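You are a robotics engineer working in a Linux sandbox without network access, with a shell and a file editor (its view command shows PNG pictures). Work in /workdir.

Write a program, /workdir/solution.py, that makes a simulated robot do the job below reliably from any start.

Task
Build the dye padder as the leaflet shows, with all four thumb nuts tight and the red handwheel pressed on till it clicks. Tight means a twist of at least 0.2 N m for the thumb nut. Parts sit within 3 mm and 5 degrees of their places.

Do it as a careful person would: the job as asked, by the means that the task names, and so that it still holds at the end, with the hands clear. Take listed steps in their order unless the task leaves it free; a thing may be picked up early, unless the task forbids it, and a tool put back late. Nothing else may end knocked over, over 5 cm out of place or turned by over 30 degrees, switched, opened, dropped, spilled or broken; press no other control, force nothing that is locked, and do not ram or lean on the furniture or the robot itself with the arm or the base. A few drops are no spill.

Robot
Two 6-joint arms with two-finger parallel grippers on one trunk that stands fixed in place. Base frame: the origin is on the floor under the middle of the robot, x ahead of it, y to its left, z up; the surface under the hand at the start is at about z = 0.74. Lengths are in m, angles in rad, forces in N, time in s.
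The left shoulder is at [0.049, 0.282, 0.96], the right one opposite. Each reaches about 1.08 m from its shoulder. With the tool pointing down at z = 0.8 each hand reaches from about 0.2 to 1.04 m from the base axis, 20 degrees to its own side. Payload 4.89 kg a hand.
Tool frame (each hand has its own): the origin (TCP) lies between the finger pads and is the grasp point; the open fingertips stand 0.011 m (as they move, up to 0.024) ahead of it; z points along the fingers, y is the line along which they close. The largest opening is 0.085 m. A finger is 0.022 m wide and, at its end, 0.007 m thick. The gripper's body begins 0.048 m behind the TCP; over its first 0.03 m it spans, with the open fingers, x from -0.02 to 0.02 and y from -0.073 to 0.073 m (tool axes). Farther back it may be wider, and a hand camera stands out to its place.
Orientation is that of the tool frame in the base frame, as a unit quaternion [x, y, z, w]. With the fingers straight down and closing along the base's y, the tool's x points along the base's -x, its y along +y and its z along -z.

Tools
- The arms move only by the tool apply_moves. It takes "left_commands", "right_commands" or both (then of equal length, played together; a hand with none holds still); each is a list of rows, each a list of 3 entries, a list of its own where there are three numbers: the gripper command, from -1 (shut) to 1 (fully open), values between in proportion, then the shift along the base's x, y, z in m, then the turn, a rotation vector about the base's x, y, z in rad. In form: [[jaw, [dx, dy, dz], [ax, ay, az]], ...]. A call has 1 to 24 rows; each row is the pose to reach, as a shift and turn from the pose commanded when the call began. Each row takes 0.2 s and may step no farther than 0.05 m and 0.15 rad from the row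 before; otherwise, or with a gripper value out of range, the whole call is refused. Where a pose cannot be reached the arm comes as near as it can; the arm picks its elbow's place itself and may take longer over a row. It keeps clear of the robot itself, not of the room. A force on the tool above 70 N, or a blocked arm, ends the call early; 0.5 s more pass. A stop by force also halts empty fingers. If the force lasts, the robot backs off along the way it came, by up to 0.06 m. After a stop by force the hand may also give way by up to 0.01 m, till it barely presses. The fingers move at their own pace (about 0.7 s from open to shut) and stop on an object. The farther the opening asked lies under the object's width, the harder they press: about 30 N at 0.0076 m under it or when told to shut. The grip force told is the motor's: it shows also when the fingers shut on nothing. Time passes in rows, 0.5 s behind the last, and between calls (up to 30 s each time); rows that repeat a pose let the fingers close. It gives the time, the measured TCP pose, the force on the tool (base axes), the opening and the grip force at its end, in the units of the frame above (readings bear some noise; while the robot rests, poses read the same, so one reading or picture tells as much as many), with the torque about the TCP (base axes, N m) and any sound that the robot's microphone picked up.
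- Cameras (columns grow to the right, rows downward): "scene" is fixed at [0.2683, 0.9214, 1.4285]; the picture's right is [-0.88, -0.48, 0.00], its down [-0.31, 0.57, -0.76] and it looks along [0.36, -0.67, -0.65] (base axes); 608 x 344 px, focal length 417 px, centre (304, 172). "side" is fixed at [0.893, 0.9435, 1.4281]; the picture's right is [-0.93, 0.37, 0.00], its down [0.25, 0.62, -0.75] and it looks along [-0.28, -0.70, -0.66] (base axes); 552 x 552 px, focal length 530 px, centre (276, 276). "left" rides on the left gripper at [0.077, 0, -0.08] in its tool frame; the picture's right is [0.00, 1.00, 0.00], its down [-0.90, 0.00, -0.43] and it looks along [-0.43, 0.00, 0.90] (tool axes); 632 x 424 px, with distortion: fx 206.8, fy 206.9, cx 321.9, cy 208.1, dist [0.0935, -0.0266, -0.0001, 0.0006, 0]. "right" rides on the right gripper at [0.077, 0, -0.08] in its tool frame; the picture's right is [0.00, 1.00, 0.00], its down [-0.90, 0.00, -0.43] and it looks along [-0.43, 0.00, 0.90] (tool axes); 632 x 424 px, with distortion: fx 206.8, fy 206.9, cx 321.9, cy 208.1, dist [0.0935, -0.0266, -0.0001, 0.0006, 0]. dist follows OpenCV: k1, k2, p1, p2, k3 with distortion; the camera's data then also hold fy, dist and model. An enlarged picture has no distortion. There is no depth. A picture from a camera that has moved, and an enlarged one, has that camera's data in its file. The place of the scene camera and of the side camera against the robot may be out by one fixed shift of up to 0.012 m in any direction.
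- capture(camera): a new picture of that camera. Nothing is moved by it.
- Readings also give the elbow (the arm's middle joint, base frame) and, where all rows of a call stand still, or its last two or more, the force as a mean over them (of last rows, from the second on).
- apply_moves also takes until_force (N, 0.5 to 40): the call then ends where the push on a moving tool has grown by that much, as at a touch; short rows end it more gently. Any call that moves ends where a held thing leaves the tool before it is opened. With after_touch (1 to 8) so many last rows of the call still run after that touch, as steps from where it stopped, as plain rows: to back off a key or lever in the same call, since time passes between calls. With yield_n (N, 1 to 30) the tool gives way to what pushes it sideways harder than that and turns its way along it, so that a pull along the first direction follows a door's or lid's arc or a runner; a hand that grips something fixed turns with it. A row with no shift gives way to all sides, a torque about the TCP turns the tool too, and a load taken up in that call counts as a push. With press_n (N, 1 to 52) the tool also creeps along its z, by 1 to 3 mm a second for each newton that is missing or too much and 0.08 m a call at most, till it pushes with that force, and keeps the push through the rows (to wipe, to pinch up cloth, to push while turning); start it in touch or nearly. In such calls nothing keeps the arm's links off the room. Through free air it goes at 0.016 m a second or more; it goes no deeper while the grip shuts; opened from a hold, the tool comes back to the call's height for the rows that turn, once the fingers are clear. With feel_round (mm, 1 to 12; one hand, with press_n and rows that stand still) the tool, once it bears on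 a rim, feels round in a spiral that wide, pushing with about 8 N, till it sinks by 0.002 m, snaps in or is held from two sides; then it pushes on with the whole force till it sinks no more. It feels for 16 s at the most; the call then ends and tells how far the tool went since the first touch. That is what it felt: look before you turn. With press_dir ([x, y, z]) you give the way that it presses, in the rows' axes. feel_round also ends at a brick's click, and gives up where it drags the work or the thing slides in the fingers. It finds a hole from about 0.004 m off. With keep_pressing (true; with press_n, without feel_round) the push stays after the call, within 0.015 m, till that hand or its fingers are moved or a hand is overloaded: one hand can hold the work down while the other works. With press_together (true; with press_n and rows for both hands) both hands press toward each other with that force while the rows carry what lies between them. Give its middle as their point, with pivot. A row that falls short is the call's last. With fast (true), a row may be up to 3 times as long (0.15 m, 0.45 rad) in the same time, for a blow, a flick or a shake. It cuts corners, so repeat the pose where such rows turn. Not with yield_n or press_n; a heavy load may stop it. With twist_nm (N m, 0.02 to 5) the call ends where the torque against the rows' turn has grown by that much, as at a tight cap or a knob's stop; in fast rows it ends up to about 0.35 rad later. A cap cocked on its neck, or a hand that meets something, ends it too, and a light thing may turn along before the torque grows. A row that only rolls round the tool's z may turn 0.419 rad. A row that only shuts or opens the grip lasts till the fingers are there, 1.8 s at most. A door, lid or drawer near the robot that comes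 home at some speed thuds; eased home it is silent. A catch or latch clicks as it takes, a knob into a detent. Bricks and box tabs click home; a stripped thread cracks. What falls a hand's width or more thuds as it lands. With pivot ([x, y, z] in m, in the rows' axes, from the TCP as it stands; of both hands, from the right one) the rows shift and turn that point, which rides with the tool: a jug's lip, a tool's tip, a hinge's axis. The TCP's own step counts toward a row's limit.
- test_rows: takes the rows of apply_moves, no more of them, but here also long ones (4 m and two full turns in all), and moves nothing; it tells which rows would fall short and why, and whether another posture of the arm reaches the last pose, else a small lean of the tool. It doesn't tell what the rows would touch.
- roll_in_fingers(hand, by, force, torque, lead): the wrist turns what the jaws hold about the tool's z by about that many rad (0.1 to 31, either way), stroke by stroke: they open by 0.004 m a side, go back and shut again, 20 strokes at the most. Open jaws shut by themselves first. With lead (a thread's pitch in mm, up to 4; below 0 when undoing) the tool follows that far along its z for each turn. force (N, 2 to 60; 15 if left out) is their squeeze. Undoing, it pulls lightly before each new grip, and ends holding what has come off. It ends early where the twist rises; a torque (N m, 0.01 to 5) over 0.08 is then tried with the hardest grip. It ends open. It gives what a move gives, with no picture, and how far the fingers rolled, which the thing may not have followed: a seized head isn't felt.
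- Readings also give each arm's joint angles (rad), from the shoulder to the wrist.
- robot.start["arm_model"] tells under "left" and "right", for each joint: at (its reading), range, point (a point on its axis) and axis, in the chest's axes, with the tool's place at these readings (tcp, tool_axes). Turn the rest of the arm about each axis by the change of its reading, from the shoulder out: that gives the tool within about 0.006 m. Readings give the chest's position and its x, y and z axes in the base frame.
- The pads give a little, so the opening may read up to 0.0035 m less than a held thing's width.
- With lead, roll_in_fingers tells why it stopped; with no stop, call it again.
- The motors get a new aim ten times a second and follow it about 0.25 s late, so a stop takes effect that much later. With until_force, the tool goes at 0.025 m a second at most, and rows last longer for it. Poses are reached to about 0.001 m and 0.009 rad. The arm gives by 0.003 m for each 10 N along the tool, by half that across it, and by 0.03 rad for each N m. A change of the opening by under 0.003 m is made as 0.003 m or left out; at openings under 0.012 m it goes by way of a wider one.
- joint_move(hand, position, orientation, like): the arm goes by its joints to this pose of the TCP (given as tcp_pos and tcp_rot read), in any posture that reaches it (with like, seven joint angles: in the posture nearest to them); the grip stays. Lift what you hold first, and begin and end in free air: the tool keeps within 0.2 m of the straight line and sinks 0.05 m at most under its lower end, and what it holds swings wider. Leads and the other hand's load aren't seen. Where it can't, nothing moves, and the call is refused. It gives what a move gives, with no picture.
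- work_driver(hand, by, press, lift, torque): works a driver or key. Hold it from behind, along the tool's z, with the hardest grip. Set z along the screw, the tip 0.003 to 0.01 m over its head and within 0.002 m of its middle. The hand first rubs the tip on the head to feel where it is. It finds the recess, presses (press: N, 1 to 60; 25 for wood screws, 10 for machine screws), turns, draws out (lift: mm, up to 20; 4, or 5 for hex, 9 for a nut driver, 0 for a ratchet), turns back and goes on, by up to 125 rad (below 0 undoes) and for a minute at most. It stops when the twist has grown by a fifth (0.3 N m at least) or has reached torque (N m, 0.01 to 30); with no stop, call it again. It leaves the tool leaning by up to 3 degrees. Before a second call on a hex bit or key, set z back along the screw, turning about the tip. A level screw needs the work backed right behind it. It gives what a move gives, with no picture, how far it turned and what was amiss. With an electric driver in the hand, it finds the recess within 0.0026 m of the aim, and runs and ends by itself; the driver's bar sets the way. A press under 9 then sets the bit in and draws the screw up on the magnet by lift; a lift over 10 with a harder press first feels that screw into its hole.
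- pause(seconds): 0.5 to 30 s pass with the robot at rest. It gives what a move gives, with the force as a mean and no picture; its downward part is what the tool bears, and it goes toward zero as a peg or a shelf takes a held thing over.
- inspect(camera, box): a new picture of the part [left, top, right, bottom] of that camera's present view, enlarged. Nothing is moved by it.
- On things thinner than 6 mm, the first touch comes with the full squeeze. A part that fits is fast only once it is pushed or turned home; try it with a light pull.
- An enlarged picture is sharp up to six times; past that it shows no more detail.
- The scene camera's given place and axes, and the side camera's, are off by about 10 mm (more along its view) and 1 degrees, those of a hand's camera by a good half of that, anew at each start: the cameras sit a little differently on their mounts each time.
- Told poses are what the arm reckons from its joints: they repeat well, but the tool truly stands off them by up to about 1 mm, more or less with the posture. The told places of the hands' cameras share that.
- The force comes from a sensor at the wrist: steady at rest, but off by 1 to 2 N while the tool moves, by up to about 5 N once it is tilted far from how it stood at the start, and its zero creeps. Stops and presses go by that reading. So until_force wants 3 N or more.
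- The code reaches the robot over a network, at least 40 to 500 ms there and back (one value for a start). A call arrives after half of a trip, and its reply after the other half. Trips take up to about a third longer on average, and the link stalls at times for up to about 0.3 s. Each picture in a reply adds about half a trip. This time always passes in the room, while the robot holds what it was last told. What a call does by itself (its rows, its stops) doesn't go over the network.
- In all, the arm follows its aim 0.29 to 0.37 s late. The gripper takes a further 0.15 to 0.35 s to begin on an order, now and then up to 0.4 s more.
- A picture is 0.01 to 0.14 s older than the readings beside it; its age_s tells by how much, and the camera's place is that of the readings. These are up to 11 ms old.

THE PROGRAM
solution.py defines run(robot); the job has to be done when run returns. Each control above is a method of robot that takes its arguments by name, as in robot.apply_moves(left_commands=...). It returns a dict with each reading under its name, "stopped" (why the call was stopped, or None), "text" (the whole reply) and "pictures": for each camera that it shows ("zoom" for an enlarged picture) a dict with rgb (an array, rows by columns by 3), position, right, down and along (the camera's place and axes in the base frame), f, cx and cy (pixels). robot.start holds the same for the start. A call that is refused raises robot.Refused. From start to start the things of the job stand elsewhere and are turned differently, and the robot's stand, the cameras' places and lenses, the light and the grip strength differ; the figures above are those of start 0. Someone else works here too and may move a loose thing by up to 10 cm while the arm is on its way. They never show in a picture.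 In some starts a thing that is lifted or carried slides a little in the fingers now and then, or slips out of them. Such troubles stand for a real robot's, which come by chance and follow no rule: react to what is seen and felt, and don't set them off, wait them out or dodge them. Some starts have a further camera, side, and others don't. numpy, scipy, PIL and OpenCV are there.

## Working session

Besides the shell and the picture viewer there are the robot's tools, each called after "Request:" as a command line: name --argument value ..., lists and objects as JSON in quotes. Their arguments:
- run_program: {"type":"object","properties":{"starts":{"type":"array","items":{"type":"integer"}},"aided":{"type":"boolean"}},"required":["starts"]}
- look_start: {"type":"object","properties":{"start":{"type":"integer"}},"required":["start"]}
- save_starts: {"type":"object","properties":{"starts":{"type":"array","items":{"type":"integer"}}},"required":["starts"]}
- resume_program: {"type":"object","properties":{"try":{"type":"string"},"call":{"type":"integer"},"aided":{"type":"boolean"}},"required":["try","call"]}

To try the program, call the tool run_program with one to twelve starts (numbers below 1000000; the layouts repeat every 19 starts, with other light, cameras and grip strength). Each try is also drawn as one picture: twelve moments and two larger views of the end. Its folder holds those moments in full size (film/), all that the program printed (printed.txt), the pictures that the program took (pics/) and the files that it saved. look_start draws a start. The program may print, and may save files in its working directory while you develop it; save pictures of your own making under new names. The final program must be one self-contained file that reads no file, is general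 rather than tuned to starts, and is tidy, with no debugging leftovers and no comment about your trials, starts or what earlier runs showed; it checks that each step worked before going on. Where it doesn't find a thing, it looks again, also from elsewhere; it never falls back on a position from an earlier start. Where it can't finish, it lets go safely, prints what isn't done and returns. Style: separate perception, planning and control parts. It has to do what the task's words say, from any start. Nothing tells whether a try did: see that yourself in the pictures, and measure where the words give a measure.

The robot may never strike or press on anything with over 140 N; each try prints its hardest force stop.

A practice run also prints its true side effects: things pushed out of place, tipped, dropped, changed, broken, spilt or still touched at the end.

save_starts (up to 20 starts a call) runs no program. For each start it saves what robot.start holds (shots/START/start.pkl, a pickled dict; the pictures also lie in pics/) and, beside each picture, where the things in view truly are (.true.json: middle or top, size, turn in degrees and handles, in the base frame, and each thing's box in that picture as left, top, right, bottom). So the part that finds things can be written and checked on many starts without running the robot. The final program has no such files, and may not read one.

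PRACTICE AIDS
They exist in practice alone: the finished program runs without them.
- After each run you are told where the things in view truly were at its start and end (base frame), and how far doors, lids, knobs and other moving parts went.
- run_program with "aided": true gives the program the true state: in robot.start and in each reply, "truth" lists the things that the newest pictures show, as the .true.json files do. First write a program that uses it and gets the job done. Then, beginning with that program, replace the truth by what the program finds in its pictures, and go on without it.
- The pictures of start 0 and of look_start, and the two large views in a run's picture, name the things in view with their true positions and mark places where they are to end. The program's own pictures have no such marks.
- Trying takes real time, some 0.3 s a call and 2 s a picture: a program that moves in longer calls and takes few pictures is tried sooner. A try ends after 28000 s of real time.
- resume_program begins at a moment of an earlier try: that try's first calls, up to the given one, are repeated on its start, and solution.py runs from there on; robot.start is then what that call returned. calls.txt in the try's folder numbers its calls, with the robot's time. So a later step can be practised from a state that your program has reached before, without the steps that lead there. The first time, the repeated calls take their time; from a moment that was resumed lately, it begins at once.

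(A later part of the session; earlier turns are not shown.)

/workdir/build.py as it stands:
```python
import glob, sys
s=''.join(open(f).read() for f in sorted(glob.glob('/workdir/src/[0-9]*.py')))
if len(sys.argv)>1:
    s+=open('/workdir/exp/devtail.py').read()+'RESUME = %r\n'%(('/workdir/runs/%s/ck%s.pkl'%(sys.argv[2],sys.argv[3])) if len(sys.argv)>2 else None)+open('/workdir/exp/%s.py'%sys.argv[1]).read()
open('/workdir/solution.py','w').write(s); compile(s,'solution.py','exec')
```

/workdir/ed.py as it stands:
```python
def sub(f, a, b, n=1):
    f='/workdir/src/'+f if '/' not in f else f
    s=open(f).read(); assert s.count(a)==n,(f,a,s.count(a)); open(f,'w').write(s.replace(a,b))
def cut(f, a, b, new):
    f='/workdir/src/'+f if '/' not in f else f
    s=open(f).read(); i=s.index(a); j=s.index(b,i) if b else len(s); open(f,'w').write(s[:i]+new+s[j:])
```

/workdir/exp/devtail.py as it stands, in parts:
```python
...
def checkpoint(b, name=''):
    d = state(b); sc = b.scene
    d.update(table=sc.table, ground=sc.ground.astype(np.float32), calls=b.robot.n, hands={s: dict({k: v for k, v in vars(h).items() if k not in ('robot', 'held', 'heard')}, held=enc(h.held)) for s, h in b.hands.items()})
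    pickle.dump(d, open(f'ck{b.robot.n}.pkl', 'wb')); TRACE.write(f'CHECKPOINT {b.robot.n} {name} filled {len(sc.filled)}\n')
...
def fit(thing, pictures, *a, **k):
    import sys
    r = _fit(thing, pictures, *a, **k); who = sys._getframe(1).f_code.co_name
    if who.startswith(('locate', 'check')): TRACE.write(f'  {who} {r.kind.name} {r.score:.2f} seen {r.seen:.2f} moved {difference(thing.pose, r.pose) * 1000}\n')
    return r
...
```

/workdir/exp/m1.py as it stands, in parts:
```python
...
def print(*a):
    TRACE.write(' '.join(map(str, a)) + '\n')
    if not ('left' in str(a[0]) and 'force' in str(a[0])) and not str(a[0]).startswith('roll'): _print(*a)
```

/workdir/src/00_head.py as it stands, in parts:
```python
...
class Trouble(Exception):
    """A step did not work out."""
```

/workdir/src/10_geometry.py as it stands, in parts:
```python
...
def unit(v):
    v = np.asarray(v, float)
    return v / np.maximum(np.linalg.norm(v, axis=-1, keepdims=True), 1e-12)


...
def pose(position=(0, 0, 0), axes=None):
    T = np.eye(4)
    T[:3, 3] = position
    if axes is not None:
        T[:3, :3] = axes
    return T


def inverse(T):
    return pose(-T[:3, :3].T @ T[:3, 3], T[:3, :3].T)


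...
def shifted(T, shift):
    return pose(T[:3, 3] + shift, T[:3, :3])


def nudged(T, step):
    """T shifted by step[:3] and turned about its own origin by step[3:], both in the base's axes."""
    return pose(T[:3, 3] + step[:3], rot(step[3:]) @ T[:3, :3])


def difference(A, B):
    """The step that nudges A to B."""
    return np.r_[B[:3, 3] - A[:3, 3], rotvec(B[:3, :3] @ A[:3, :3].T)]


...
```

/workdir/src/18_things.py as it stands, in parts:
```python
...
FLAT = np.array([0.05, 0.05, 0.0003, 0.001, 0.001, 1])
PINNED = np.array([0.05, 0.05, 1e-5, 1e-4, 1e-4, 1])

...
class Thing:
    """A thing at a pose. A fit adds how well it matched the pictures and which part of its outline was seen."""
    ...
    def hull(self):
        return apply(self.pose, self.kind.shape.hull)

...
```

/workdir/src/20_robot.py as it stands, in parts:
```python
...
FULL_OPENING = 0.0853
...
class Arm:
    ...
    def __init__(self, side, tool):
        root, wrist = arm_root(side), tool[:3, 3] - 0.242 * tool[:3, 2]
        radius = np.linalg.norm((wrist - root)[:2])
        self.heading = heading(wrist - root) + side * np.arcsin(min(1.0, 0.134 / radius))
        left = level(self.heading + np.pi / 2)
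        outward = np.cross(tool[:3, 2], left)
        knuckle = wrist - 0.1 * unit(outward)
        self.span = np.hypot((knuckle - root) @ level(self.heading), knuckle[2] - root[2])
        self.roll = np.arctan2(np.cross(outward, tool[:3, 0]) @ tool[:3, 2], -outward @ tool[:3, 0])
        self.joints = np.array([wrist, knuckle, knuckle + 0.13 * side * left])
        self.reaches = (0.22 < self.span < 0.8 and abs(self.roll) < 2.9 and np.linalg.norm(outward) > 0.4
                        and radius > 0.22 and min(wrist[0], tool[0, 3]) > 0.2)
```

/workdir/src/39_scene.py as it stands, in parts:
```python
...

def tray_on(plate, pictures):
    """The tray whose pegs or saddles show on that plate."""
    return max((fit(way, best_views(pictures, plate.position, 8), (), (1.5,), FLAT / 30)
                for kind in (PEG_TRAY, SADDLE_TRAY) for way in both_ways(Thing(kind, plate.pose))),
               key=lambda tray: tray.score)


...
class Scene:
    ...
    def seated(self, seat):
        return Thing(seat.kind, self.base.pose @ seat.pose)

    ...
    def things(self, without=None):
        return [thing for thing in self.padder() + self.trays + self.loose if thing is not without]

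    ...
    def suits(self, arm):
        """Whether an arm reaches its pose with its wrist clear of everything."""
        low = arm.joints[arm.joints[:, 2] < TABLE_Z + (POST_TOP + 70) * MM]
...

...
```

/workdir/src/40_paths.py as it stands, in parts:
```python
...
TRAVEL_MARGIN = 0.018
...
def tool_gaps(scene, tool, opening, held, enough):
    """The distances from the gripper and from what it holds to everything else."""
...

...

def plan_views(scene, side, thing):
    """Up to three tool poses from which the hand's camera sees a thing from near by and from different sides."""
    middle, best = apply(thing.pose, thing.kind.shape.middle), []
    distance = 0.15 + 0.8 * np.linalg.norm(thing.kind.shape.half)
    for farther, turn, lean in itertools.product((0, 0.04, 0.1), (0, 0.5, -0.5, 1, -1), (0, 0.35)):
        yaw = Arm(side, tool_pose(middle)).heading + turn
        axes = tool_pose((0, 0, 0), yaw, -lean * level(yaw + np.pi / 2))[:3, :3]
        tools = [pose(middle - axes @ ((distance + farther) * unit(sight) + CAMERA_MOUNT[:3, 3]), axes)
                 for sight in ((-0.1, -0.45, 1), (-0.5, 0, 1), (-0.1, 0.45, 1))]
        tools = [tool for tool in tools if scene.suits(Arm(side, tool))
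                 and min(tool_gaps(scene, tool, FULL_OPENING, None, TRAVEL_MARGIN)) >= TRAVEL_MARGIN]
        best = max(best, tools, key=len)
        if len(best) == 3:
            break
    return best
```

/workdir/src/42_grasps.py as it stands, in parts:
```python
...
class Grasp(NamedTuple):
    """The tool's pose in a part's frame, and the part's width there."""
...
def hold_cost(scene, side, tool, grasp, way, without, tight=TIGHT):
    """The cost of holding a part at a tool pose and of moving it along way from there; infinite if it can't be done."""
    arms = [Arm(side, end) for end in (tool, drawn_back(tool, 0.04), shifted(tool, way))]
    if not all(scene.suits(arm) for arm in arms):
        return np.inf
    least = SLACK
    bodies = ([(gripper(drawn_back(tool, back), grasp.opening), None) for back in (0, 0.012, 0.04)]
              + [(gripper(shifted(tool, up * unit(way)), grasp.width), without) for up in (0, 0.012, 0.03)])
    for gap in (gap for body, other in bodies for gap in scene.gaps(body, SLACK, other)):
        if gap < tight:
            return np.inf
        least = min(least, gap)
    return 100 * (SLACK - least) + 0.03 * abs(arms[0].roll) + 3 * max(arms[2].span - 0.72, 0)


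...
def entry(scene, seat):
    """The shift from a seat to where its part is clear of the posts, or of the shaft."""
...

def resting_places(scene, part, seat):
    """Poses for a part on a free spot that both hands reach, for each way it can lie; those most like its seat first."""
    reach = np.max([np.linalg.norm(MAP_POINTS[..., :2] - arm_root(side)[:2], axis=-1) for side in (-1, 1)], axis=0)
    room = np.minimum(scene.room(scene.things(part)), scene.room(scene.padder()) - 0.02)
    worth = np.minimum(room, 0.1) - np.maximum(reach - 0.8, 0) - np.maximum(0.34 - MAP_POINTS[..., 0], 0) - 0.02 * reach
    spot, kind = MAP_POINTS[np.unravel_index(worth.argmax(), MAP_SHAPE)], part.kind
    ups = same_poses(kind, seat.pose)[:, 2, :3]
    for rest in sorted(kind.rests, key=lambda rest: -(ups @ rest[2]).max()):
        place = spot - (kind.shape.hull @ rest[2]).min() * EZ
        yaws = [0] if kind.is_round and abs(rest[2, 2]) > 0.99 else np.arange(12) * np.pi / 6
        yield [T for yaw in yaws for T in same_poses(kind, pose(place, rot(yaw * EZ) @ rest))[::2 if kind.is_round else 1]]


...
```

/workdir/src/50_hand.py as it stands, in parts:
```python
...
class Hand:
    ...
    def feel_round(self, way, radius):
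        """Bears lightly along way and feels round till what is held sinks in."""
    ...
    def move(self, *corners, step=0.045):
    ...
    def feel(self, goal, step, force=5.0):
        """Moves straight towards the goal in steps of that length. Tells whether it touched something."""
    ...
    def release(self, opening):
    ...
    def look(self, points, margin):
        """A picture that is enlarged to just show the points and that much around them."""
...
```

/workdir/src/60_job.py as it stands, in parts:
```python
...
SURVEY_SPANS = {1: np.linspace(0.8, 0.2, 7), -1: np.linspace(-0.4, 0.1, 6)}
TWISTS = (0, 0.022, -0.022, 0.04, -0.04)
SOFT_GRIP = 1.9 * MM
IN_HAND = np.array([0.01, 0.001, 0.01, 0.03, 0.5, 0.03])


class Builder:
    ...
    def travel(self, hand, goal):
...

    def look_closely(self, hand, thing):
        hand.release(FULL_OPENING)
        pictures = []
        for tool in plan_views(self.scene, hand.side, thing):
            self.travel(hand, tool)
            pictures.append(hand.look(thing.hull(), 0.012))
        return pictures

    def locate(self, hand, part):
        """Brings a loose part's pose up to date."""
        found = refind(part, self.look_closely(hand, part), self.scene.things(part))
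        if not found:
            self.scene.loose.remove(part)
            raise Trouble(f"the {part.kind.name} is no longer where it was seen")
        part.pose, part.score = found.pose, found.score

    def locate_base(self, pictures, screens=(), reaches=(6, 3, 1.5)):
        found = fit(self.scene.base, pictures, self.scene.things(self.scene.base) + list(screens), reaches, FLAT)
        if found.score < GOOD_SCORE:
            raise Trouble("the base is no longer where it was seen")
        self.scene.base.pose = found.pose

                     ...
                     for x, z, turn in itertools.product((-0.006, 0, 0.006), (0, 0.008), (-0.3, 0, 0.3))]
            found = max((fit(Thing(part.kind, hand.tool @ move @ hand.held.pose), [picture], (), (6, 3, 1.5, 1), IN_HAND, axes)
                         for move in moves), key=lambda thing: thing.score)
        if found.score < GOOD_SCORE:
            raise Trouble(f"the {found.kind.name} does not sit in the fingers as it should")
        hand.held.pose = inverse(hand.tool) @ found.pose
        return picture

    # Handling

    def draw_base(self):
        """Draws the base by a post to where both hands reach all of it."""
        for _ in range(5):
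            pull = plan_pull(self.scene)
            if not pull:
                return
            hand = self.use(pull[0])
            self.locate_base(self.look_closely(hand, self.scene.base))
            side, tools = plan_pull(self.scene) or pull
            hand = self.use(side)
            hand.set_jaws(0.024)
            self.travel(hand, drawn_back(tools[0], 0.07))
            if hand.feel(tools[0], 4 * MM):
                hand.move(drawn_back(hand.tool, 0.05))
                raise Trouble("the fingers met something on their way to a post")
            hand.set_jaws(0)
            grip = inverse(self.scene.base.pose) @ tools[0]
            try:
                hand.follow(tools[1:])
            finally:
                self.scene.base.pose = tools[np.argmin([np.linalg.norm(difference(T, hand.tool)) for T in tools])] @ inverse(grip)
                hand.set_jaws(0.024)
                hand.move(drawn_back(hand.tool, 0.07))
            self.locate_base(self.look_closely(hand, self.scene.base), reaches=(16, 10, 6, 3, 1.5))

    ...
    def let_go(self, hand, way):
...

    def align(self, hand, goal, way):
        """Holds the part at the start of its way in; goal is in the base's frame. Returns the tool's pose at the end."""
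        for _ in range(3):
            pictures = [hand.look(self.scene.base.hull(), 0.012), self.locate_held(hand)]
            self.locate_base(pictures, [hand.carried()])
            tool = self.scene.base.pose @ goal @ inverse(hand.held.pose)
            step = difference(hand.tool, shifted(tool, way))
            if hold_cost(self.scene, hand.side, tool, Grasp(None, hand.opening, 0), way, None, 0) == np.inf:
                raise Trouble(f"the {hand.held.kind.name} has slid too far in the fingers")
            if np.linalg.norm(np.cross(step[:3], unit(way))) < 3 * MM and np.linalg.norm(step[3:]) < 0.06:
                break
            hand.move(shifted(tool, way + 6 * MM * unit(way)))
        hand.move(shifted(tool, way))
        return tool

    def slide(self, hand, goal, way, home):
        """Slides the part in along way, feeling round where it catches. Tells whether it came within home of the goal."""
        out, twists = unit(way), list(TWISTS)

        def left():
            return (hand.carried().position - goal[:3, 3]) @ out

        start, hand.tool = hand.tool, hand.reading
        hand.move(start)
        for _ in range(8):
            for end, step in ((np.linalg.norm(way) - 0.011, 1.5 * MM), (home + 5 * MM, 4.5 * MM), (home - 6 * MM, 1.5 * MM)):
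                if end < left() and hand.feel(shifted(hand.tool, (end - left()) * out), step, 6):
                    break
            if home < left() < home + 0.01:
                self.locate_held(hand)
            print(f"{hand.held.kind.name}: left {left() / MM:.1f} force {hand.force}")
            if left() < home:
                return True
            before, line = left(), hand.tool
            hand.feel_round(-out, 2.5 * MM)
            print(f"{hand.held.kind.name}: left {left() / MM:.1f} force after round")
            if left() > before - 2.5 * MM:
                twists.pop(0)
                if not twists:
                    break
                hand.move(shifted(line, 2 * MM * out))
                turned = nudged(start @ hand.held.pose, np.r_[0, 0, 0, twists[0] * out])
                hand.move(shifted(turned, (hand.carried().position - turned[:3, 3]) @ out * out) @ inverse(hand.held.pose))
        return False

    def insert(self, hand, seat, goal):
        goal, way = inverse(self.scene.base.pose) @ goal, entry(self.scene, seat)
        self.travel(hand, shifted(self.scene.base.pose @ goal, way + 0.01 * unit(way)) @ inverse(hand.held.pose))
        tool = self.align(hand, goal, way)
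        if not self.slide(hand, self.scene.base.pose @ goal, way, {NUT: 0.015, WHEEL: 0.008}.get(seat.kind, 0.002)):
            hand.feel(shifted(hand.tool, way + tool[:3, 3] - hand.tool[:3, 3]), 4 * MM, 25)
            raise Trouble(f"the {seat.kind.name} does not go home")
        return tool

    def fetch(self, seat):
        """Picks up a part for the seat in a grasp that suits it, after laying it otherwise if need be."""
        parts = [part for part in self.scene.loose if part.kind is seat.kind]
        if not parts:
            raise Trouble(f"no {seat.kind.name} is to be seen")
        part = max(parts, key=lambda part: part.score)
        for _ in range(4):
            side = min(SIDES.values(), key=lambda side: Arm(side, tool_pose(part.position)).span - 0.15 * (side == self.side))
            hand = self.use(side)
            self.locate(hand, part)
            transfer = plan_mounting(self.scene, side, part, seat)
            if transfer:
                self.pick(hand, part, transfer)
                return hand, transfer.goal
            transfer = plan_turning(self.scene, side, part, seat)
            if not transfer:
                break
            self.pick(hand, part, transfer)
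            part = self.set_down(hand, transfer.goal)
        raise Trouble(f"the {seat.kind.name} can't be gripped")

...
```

Request:
resume_program --try "017_start5" --call 488

```text
start 5: the program ran to its end; ended at 894 s after 27 calls; force stops 0; side effects: none; picture: runs/018_start5/film.png
truly, at the start (base frame, m): padder base middle [0.721, 0.337, 0.81], turned -174.0 degrees; dye trough middle [0.783, 0.626, 0.76], turned -89.0 degrees; dip bar middle [0.738, 0.509, 0.754], turned 89.0 degrees; bottom bearing block middle [0.768, 0.105, 0.766], turned -90.0 degrees; bottom bearing block middle [0.768, 0.055, 0.766], turned -90.0 degrees; double bearing block middle [0.768, 0.005, 0.768], turned -90.0 degrees; double bearing block middle [0.794, -0.096, 0.768], turned 164.0 degrees; cap bearing block middle [0.684, -0.095, 0.757], turned -96.0 degrees; cap bearing block middle [0.731, -0.172, 0.755], turned 17.0 degrees; black roller middle [0.633, 0.59, 0.77], turned 179.0 degrees; orange roller middle [0.566, 0.602, 0.77], turned 179.0 degrees; spring buffer middle [0.581, -0.047, 0.758], turned 166.0 degrees; spring buffer middle [0.602, 0.091, 0.758], turned -176.0 degrees; spring buffer middle [0.693, 0.142, 0.749], turned 1.0 degrees; spring buffer middle [0.531, -0.005, 0.749], turned 92.0 degrees; thumb nut middle [0.697, 0.064, 0.755], turned 42.0 degrees
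truly, at the end (base frame, m): padder base middle [0.436, 0.196, 0.81], turned -137.0 degrees; dye trough middle [0.432, 0.201, 0.764], turned -137.0 degrees; dip bar middle [0.411, 0.222, 0.768], turned 133.0 degrees; bottom bearing block middle [0.511, 0.241, 0.77], turned -137.0 degrees; bottom bearing block middle [0.386, 0.125, 0.77], turned -137.0 degrees; double bearing block middle [0.386, 0.125, 0.808], turned -137.0 degrees; double bearing block middle [0.51, 0.241, 0.808], turned -137.0 degrees; cap bearing block middle [0.386, 0.125, 0.837], turned -137.0 degrees; cap bearing block middle [0.51, 0.241, 0.837], turned 43.0 degrees; black roller middle [0.441, 0.176, 0.788], turned 133.0 degrees; orange roller middle [0.449, 0.184, 0.828], turned 133.0 degrees; spring buffer middle [0.491, 0.261, 0.856], turned -80.0 degrees; spring buffer middle [0.693, 0.142, 0.749], turned 1.0 degrees; thumb nut middle [0.697, 0.064, 0.755], turned 42.0 degrees; thumb nut middle [0.558, 0.053, 0.755], turned 0.0 degrees; thumb nut middle [0.491, 0.262, 0.873], turned -163.0 degrees
2] [-0.7, 2.8, 0.0] [0.04, -0.01, -0.01] 0.0251 40.9  
turn 804.4 15 [ 1.1 -0.8 -4.6] [3.1, -0.1, 0.0] [0.03, 0.03, 0.03] 0.0251 40.7  
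open 806.0 4 [-0.4 -0.3 -4.3] [0.0, 0.3, 0.6] [-0.04, 0.0, -0.01] 0.0344 0.1  
back 810.5 8 [-0.5  0.2 -4.5] [-0.5, 2.8, 0.3] [0.01, 0.07, 0.02] 0.0251 41.2  
turn 813.8 16 [ 1.1 -1.  -5.5] [2.9, 0.1, -0.3] [-0.02, 0.1, 0.02] 0.0251 40.8  
open 815.2 3 [ 0.  -0.7 -5.3] [0.6, 0.0, -0.1] [-0.01, 0.08, 0.0] 0.0344 0.1  
back 819.9 8 [ 0.   0.3 -5.7] [-0.1, 2.9, 0.3] [0.03, 0.09, 0.0] 0.0251 41.0  
turn 823.4 16 [ 1.  -0.5 -6.4] [3.9, 0.7, 0.3] [-0.08, 0.01, 0.02] 0.0251 40.9  
open 824.7 3 [ 0.2 -0.9 -6.5] [0.4, 0.3, 0.7] [-0.05, 0.07, -0.01] 0.0344 0.0  
back 829.5 8 [-0.3  0.5 -6.3] [-0.5, 2.7, 0.6] [0.07, 0.01, 0.02] 0.0257 40.4  
turn 833.0 15 [ 1.2 -0.4 -7.3] [3.1, 2.0, 0.2] [0.04, -0.13, 0.03] 0.0251 41.1  
open 834.4 3 [ 0.2 -0.9 -7.3] [0.1, 0.2, 0.4] [-0.04, 0.02, -0.01] 0.0344 0.0  
back 839.1 8 [-0.4  0.2 -7.3] [-0.1, 2.9, 0.4] [0.06, 0.09, 0.02] 0.0257 40.4  
turn 842.5 16 [ 1.1 -0.6 -8. ] [3.7, -0.5, 2.0] [-0.12, -0.03, 0.0] 0.0251 41.2  
open 844.0 4 [-0.1 -0.4 -9.2] [0.9, 0.3, 1.0] [-0.05, 0.13, -0.02] 0.0344 0.1  
back 848.5 8 [-0.3  0.4 -8.7] [-0.8, 3.5, 0.4] [-0.14, 0.02, -0.01] 0.0257 40.4  
turn 851.9 18 [ 1.2 -0.6 -9.9] [2.9, 0.1, 0.3] [-0.04, 0.01, 0.0] 0.0251 40.9  
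open 853.2 3 [-0.2 -0.5 -9.6] [0.5, -0.1, 0.5] [0.0, 0.06, 0.0] 0.0344 0.1  
back 857.8 8 [-0.5  0.4 -9.5] [-1.1, 2.8, 0.1] [0.02, 0.01, 0.01] 0.0257 40.5  
turn 861.1 18 [  1.   -0.8 -10.6] [2.9, -0.2, 0.2] [-0.12, -0.08, 0.01] 0.0251 41.3  
open 862.5 4 [  0.1  -0.4 -10.5] [0.9, 0.1, -0.1] [-0.01, 0.12, -0.02] 0.0344 0.1  
back 867.2 8 [  0.    0.5 -10.5] [0.0, 2.8, 0.2] [0.01, 0.1, 0.01] 0.0257 41.2  
turn 868.8 8 [  1.    1.7 -10.4] [1.7, -1.0, 0.1] [-0.11, 0.03, -0.26] 0.0251 40.3 stopped in row 5 (right hand): the torque grew by the amount asked; the commanded pose is  {'stopped in row 5 (right hand)': 'the torque grew by the amount asked; the commanded pose is now the measured one'}
stopped in row 5 (right hand): the torque grew by the amount asked; the commanded pose is now the measured one
roll 881.2 31 [  1.1   1.7 -10.4] [-0.1, 0.4, 0.2] [-0.07, -0.03, -0.01] 0.0384 0.0 the twist at the wrist rose to the torque asked for {'fingers rolled': 0.0, 'strokes': 2}
[]
roll 894.2 33 [  1.2   1.7 -10.3] [0.0, 0.1, 0.0] [-0.04, -0.01, -0.02] 0.0384 0.1 the twist at the wrist rose to the torque asked for {'fingers rolled': 0.0, 'strokes': 2}
```

```bash
cd /workdir; head -c 700 runs/018_start5/printed.txt
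```

```text
[("right joints allow a turn about the tool's z of", [3.142, -2.793])]
turn 795.0 9 [ 0.8  0.1 -3.6] [2.1, 2.5, 0.6] [0.02, -0.07, 0.0] 0.0257 40.6  
open 796.3 3 [-0.1 -0.6 -3.5] [0.9, -0.2, 0.6] [0.02, 0.12, 0.01] 0.0344 0.1  
back 801.0 7 [-0.2  0.3 -3.2] [-0.7, 2.8, 0.0] [0.04, -0.01, -0.01] 0.0251 40.9  
turn 804.4 15 [ 1.1 -0.8 -4.6] [3.1, -0.1, 0.0] [0.03, 0.03, 0.03] 0.0251 40.7  
open 806.0 4 [-0.4 -0.3 -4.3] [0.0, 0.3, 0.6] [-0.04, 0.0, -0.01] 0.0344 0.1  
back 810.5 8 [-0.5  0.2 -4.5] [-0.5, 2.8, 0.3] [0.01, 0.07, 0.02] 0.0251 41.2  
turn 813.8 16 [ 1.1 -1.  -5.5] [2.9, 0.1, -0.3] [-0.02, 0.1, 0.02] 0.0251 40.8  
open 815.2 3 [ 0.  -0.7 -5.3] [0.6, 0.0, -0.1] [-0.01, 0.08, 0.0] 0.
```

```bash
cd /workdir; grep -A12 "does not go home" runs/013_start2/trace.txt | grep locate | head -2; grep -A25 "CHECKPOINT 289" runs/013_start2/trace.txt | grep locate_held | head -2
python - <<'E'
from ed import *
J='60_job.py'; H='50_hand.py'
sub('20_robot.py','''        self.reaches = (0.22 < self.span < 0.8 and abs(self.roll) < 2.9 and np.linalg.norm(outward) > 0.4
                        and radius > 0.22 and min(wrist[0], tool[0, 3]) > 0.2)''','''        ahead = min(wrist[0] - 0.06 * (side * wrist[1] < 0), tool[0, 3])
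        self.reaches = (0.22 < self.span < 0.81 and abs(self.roll) < 2.9 and np.linalg.norm(outward) > 0.4
                        and radius > 0.22 and ahead > 0.2)''')
sub('42_grasps.py','if not all(scene.suits(arm) for arm in arms):','if not all(scene.suits(arm) and arm.span < 0.795 for arm in arms):')
sub('40_paths.py','def plan_views(scene, side, thing):','def plan_views(scene, side, thing, held=None):')
sub('40_paths.py','min(tool_gaps(scene, tool, FULL_OPENING, None, TRAVEL_MARGIN))','min(tool_gaps(scene, tool, FULL_OPENING, held, TRAVEL_MARGIN))')
cut(J,'    def look_closely(','    def locate(','''    def look_closely(self, hand, thing):
        if not hand.held:
            hand.release(FULL_OPENING)
        pictures = []
        for tool in plan_views(self.scene, hand.side, thing, hand.held):
            self.travel(hand, tool)
            pictures.append(hand.look(thing.hull(), 0.012))
        return pictures

''')
cut(J,'    def locate_base(','    # Handling','''    def locate_base(self, hand, pictures, reaches=(6, 3, 1.5, 1)):
        """Brings the base's pose up to date. Tells whether the pictures show it well enough for that."""
        found = refit_base(self.scene, pictures, hand.held, reaches)
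        if found:
            self.scene.base.pose = found.pose
        return bool(found)

    def seek_base(self, hand):
        if not self.locate_base(hand, self.look_closely(hand, self.scene.base), (16, 10, 6, 3, 1.5, 1)):
            raise Trouble("the base is no longer where it was seen")

    def locate_held(self, hand):
        """Brings the pose of the part in the fingers up to date; it may have slid or turned there."""
        part = hand.carried()
        found = refit_held(part, hand.look(part.hull(), 0.008))
        if found.score < 0.7:
            found = max(found, search_held(part, hand.look(part.hull(), 0.025)), key=lambda thing: thing.score)
        if found.score < GOOD_SCORE:
            raise Trouble(f"the {found.kind.name} does not sit in the fingers as it should")
        hand.held.pose = inverse(hand.tool) @ found.pose

''')
sub(J,'            self.locate_base(self.look_closely(hand, self.scene.base))\n','            self.seek_base(hand)\n')
sub(J,'            self.locate_base(self.look_closely(hand, self.scene.base), reaches=(16, 10, 6, 3, 1.5))','            self.seek_base(hand)')
sub(J,'IN_HAND = np.array([0.01, 0.001, 0.01, 0.03, 0.5, 0.03])\n','')
cut(J,'    def align(','    def slide(','''    def align(self, hand, seat, goal):
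        """Holds the part at the start of its way in; goal is in the base's frame."""
        def start(farther):
            way = entry(self.scene, seat)
            return shifted(self.scene.base.pose @ goal, way + farther * unit(way)) @ inverse(hand.held.pose)

        self.travel(hand, start(0.01))
        self.locate_held(hand)
        if not self.locate_base(hand, [hand.look(self.scene.base.hull(), 0.012)]):
            self.seek_base(hand)
            self.travel(hand, start(0.01))
            self.locate_held(hand)
        for _ in range(3):
            if not can_insert(self.scene, hand.side, hand.held, hand.opening, seat, self.scene.base.pose @ goal):
                raise Trouble(f"the {hand.held.kind.name} has slid too far in the fingers")
            step = difference(hand.tool, start(0.01))
            if np.linalg.norm(step[:3]) < 4 * MM and np.linalg.norm(step[3:]) < 0.06:
                break
            hand.move(start(0.01))
            self.locate_held(hand)
        hand.move(start(4 * MM))
        hand.tool = hand.reading
        hand.move(start(0))

''')
cut(J,'    def slide(','    def fetch(','''    def slide(self, hand, goal, way, home):
        """Slides the part in along way, feeling round where it catches. Tells whether it came within home of goal."""
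        out, twists, start = unit(way), list(TWISTS), hand.carried().pose

        def left():
            return (hand.carried().position - goal[:3, 3]) @ out

        for _ in range(10):
            for end, step in ((np.linalg.norm(way) - 0.011, 1.5), (home + 5 * MM, 4.5), (home - 6 * MM, 1.5)):
                if end < left() and hand.feel(shifted(hand.tool, (end - left()) * out), step * MM, 6):
                    break
            if left() < home + 0.012:
                self.locate_held(hand)
            print(f"{hand.held.kind.name}: left {left() / MM:.1f} force {hand.force}")
            if left() < home:
                return True
            before, caught = left(), hand.tool
            hand.feel_round(-out, 2.5 * MM)
            if left() > before - 2 * MM:
                if not twists:
                    break
                turned = nudged(start, np.r_[0, 0, 0, twists.pop(0) * out])
                hand.move(shifted(caught, 2 * MM * out))
                hand.move(shifted(turned, (left() - np.linalg.norm(way)) * out) @ inverse(hand.held.pose))
        return False

    def insert(self, hand, seat, goal):
        goal = inverse(self.scene.base.pose) @ goal
        for _ in range(2):
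            self.align(hand, seat, goal)
            start = hand.tool
            if self.slide(hand, self.scene.base.pose @ goal, entry(self.scene, seat), SHORT_OF_HOME.get(seat.kind, 2 * MM)):
                return
            hand.feel(shifted(hand.tool, (start - hand.tool)[:3, 3] + 0.01 * unit(entry(self.scene, seat))), 4 * MM, 25)
        raise Trouble(f"the {seat.kind.name} does not go home")

''')
sub(J,'TWISTS = (0, 0.022, -0.022, 0.04, -0.04)','TWISTS = (0.022, -0.022, 0)\nSHORT_OF_HOME = {NUT: 0.0125, WHEEL: 0.009}')
sub('42_grasps.py','def resting_places(','''def can_insert(scene, side, held, width, seat, goal):
    """Whether a part can be brought to the goal in its seat as it now lies in the fingers."""
    grasp = Grasp(inverse(held.pose), width, 0)
    return hold_cost(scene, side, goal @ grasp.tool, grasp, entry(scene, seat), None, -MM) < np.inf


def resting_places(''')
sub('39_scene.py','def tray_on(','''def refit_base(scene, pictures, held, reaches):
    """The base near where it was last seen, or None if the pictures do not show it there."""
    carried = [Thing(held.kind, picture.tool @ held.pose) for picture in pictures if held]
    found = fit(scene.base, pictures, scene.things(scene.base) + carried, reaches, FLAT)
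    return found if found.score > 0.62 and found.seen > 0.15 else None


def refit_held(part, picture):
    """A part in the fingers; it is taken to have stayed as it was unless the picture speaks against that."""
    stayed, slid = (fit(part, [picture], (), (4, 2, 1), leeway, picture.tool[:3, :3]) for leeway in (HELD_FAST, IN_HAND))
    return stayed if stayed.score > slid.score - 0.05 else slid


def search_held(part, picture):
    """A part that has slid or turned far in the fingers."""
    tool = picture.tool
    moves = itertools.product((-0.008, 0, 0.008), (-0.008, 0, 0.008, 0.016), (-0.3, 0, 0.3))
    guesses = [Thing(part.kind, tool @ pose((x, 0, z), rot(turn * EY)) @ inverse(tool) @ part.pose) for x, z, turn in moves]
    return max((fit(guess, [picture], (), (6, 3, 1.5, 1), IN_HAND, tool[:3, :3]) for guess in guesses),
               key=lambda thing: thing.score)


def tray_on(''')
sub('18_things.py','PINNED = ','IN_HAND = np.array([0.01, 0.001, 0.01, 0.03, 0.5, 0.03])\nHELD_FAST = np.array([0.0002, 0.0005, 0.0002, 0.01, 0.01, 0.01])\nPINNED = ')
sub('exp/devtail.py',"who.startswith(('locate', 'check'))","who.startswith(('refit', 'check')) or who == '<genexpr>' and sys._getframe(2).f_code.co_name == 'refit_held'")
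E
cat > exp/m2.py <<'E'
def main(b):
    seat = LEAFLET[18]
    hand, goal = b.fetch(seat); b.insert(hand, seat, goal); checkpoint(b, 'wheel on')
    X = b.scene.base.pose[:3, 0]; R = b.scene.base.pose[:3, :3]
    for i in range(10):
        hand.move(shifted(hand.tool, -1.5 * MM * X))
        print('push', (inverse(b.scene.base.pose) @ hand.reading @ hand.held.pose)[:3, 3] / MM, hand.force @ R, b.robot.last.get('sound'), [l for l in b.robot.last['text'].split('\n') if 'click' in l])
    b.locate_held(hand); print((inverse(b.scene.base.pose) @ hand.carried().pose)[:3, 3] / MM)
    b.let_go(hand, entry(b.scene, seat)); b.look_closely(hand, b.scene.seated(seat))
E
python build.py m2 013_start5 442
```

```text
  locate_held bottom block 0.43 seen 0.96 moved [-0.   1.3 -1.4 95.2 -7.8 -8.6]
  locate_held bottom block 0.43 seen 0.96 moved [-0.   1.3 -1.4 95.2 -7.8 -8.6]
```

Request:
resume_program --try "013_start5" --call 442

```text
start 5: the program ran to its end; ended at 780 s after 48 calls; force stops 0; side effects: none; picture: runs/019_start5/film.png
truly, at the start (base frame, m): padder base middle [0.721, 0.337, 0.81], turned -174.0 degrees; dye trough middle [0.783, 0.626, 0.76], turned -89.0 degrees; dip bar middle [0.738, 0.509, 0.754], turned 89.0 degrees; bottom bearing block middle [0.768, 0.105, 0.766], turned -90.0 degrees; bottom bearing block middle [0.768, 0.055, 0.766], turned -90.0 degrees; double bearing block middle [0.768, 0.005, 0.768], turned -90.0 degrees; double bearing block middle [0.794, -0.096, 0.768], turned 164.0 degrees; cap bearing block middle [0.684, -0.095, 0.757], turned -96.0 degrees; cap bearing block middle [0.731, -0.172, 0.755], turned 17.0 degrees; black roller middle [0.633, 0.59, 0.77], turned 179.0 degrees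; orange roller middle [0.566, 0.602, 0.77], turned 179.0 degrees; spring buffer middle [0.581, -0.047, 0.758], turned 166.0 degrees; spring buffer middle [0.602, 0.091, 0.758], turned -176.0 degrees; spring buffer middle [0.693, 0.142, 0.749], turned 1.0 degrees; spring buffer middle [0.531, -0.005, 0.749], turned 92.0 degrees; thumb nut middle [0.697, 0.064, 0.755], turned 42.0 degrees
truly, at the end (base frame, m): padder base middle [0.437, 0.197, 0.81], turned -137.0 degrees; dye trough middle [0.433, 0.202, 0.764], turned -137.0 degrees; dip bar middle [0.412, 0.223, 0.768], turned 133.0 degrees; bottom bearing block middle [0.512, 0.243, 0.77], turned -137.0 degrees; bottom bearing block middle [0.388, 0.126, 0.77], turned -137.0 degrees; double bearing block middle [0.387, 0.126, 0.808], turned -137.0 degrees; double bearing block middle [0.512, 0.243, 0.808], turned -137.0 degrees; cap bearing block middle [0.387, 0.127, 0.837], turned -137.0 degrees; cap bearing block middle [0.511, 0.242, 0.837], turned 43.0 degrees; black roller middle [0.443, 0.178, 0.788], turned 133.0 degrees; orange roller middle [0.45, 0.185, 0.828], turned 133.0 degrees; spring buffer middle [0.581, -0.047, 0.758], turned 166.0 degrees; spring buffer middle [0.602, 0.091, 0.758], turned -176.0 degrees; spring buffer middle [0.693, 0.142, 0.749], turned 1.0 degrees; spring buffer middle [0.531, -0.005, 0.749], turned 92.0 degrees; thumb nut middle [0.697, 0.064, 0.755], turned 42.0 degrees
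handwheel: left 3.0 force [-0.5 -0.5 -1.2]
push [125.7  17.3  47.7] [ 0.5  1.1 -0.4] None []
push [125.2  17.5  47.7] [ 4.5 -0.1  0.4] None []
push [125.1  17.6  47.6] [ 6.3 -0.1  1. ] None []
push [124.6  17.6  47.6] [12.1  1.3  3. ] None []
push [124.3  17.4  47.5] [15.9  1.5  3.6] None []
push [123.6  17.8  47.7] [16.7  1.1  4.7] None []
push [123.5  17.8  47.8] [23.7  1.4  6.3] None []
push [123.5  17.9  47.8] [25.2  0.4  5.6] None []
push [122.7  17.4  48. ] [30.4  1.8  6.6] None []
push [121.5  17.3  47.7] [29.7  2.4  6.6] None []
[121.4  17.8  47.9]
calls 490 real 136
```

```bash
cd /workdir && ls && wc -l src/*.py && cat build.py && cat exp/devtail.py && cat exp/m1.py && cat exp/m2.py
```

```text
build.py
cal006.pkl
cal007.pkl
cal008.pkl
cal009.pkl
dev.py
ed.py
exp
heights.pkl
lib.py
mont.py
old
pics
runs
sets.pkl
shots
solution.py
src
start0
t10.py
t11.py
t12.py
t13.py
t14.py
t15.py
t16.py
t17.py
t18.py
t19.py
t2.py
t20.py
t21.py
t22.py
t23.py
t24.py
t25.py
t3.py
t7.py
t8.py
t9.py
tr.sh
v
   25 src/00_head.py
   88 src/10_geometry.py
  108 src/15_shapes.py
   56 src/18_things.py
   60 src/20_robot.py
   85 src/25_parts.py
  104 src/30_pictures.py
   94 src/35_fit.py
  268 src/38_find.py
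  103 src/39_scene.py
   68 src/40_paths.py
  152 src/42_grasps.py
   71 src/44_drag.py
  107 src/50_hand.py
  282 src/60_job.py
 1671 total
import glob, sys
s=''.join(open(f).read() for f in sorted(glob.glob('/workdir/src/[0-9]*.py')))
if len(sys.argv)>1:
    s+=open('/workdir/exp/devtail.py').read()+'RESUME = %r\n'%(('/workdir/runs/%s/ck%s.pkl'%(sys.argv[2],sys.argv[3])) if len(sys.argv)>2 else None)+open('/workdir/exp/%s.py'%sys.argv[1]).read()
open('/workdir/solution.py','w').write(s); compile(s,'solution.py','exec')


# ---- development hooks ----
import pickle, time, traceback, os
np.set_printoptions(precision=1, suppress=True, linewidth=200)
KINDS = {k.name: k for k in PARTS + [BASE, TRAY, PEG_TRAY, SADDLE_TRAY]}
enc = lambda t: t and (t.kind.name, t.pose.copy(), t.score)
def dec(e):
    if not e: return None
    t = Thing(KINDS[e[0]], e[1]); t.score = e[2]; return t
class Counted:
    def __init__(s, robot): s.r, s.n, s.start, s.Refused, s.last = robot, 0, robot.start, robot.Refused, robot.start
    def __getattr__(s, name):
        f = getattr(s.r, name)
        def g(**k):
            s.n += 1; t0 = time.time(); s.last = r = f(**k); h = k.get('hand') or k.get('camera') or ('left' if 'left_commands' in k else 'right')
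            TRACE.write(f"{s.n} {name} {h} {len(k.get(h + '_commands', []))} {[x for x in k if 'commands' not in x and x not in ('box', 'camera')]} t={r.get('t')} real {time.time() - t0:.1f} F{r.get(h + '_ft_force')} M{r.get(h + '_moment')} w{r.get(h + '_gripper_width')} g{r.get(h + '_grasp_force')} p{r.get(h + '_tcp_pos')} { {k: v for k, v in r.items() if not k.startswith(('left_', 'right_', 'chest', 'left joints', 'right joints')) and k not in ('t', 'text', 'pictures', 'truth') and v and 'as was asked' not in str(v)} or ''} {'TOUCH' * ('as was asked' in (r.get('stopped') or ''))}\n"); return r
        return g
TRACE = open('trace.txt', 'w', buffering=1); LOG = []; B = None
def state(b):
    sc = b.scene
    return dict(base=enc(sc.base), trays=[enc(t) for t in sc.trays], loose=[enc(t) for t in sc.loose], n=len(sc.filled))
def checkpoint(b, name=''):
    d = state(b); sc = b.scene
    d.update(table=sc.table, ground=sc.ground.astype(np.float32), calls=b.robot.n, hands={s: dict({k: v for k, v in vars(h).items() if k not in ('robot', 'held', 'heard')}, held=enc(h.held)) for s, h in b.hands.items()})
    pickle.dump(d, open(f'ck{b.robot.n}.pkl', 'wb')); TRACE.write(f'CHECKPOINT {b.robot.n} {name} filled {len(sc.filled)}\n')
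def restore(robot, f):
    d = pickle.load(open(f, 'rb')); b = Builder.__new__(Builder); b.robot = robot; robot.n = d['calls']; sc = b.scene = Scene()
    sc.table = d['table']; sc.ground = d['ground']; sc.high_ground = highest_around(sc.ground, .05); sc.base = dec(d['base']); sc.trays = [dec(e) for e in d['trays']]; sc.loose = [dec(e) for e in d['loose']]; sc.filled = LEAFLET[:d['n']]
    b.hands = {}; b.side = -1
    for s, v in d['hands'].items():
        h = b.hands[s] = Hand.__new__(Hand); vars(h).update(v); h.robot = robot; h.heard = ''; h.held = dec(v['held'])
    return b
_inspect = Hand.inspect
def inspect(self, box):
    import sys
    p = _inspect(self, box); fr = sys._getframe(1); tags = []
    while fr: tags.append(fr.f_code.co_name); fr = fr.f_back
    d = dict(self.robot.last['pictures']['zoom']); d['rgb'] = cv2.imencode('.png', d['rgb'])[1]
    pickle.dump(dict(d, hand=self.name, width=self.opening, tags=tags, call=self.robot.n, mount=self.mount, white=self.white, held=enc(self.held), scene=state(B)), PICS); PICS.flush()
    return p
Hand.inspect = inspect; PICS = open('pics.pkl', 'wb')
_fit = fit
def fit(thing, pictures, *a, **k):
    import sys
    r = _fit(thing, pictures, *a, **k); who = sys._getframe(1).f_code.co_name
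    if who.startswith(('refit', 'check')) or who == '<genexpr>' and sys._getframe(2).f_code.co_name == 'refit_held': TRACE.write(f'  {who} {r.kind.name} {r.score:.2f} seen {r.seen:.2f} moved {difference(thing.pose, r.pose) * 1000}\n')
    return r
def run(robot):
    global B
    robot = Counted(robot); t0 = time.time()
    B = restore(robot, RESUME) if RESUME else Builder(robot)
    try: main(B)
    except Exception as e: print('FAILED at call', robot.n, repr(e)); TRACE.write(traceback.format_exc()); checkpoint(B, 'failed')
    print('calls', robot.n, 'real %.0f' % (time.time() - t0))
def main(b):
    if not RESUME: b.prepare()
    for attempt in range(4):
        try:
            if attempt or not RESUME:
                b.empty_hands(); b.survey(); checkpoint(b, 'surveyed'); b.draw_base(); checkpoint(b, 'drawn')
            while len(b.scene.filled) < len(LEAFLET):
                b.mount(LEAFLET[len(b.scene.filled)]); checkpoint(b)
            break
        except Trouble as e:
            print('TROUBLE', b.robot.n, e); TRACE.write(traceback.format_exc()); checkpoint(b, 'trouble')
    for h in b.hands.values(): b.park(h)
_print = print
def print(*a):
    TRACE.write(' '.join(map(str, a)) + '\n')
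    if not ('left' in str(a[0]) and 'force' in str(a[0])) and not str(a[0]).startswith('roll'): _print(*a)
def main(b):
    seat = LEAFLET[18]
    hand, goal = b.fetch(seat); b.insert(hand, seat, goal); checkpoint(b, 'wheel on')
    X = b.scene.base.pose[:3, 0]; R = b.scene.base.pose[:3, :3]
    for i in range(10):
        hand.move(shifted(hand.tool, -1.5 * MM * X))
        print('push', (inverse(b.scene.base.pose) @ hand.reading @ hand.held.pose)[:3, 3] / MM, hand.force @ R, b.robot.last.get('sound'), [l for l in b.robot.last['text'].split('\n') if 'click' in l])
    b.locate_held(hand); print((inverse(b.scene.base.pose) @ hand.carried().pose)[:3, 3] / MM)
    b.let_go(hand, entry(b.scene, seat)); b.look_closely(hand, b.scene.seated(seat))
```

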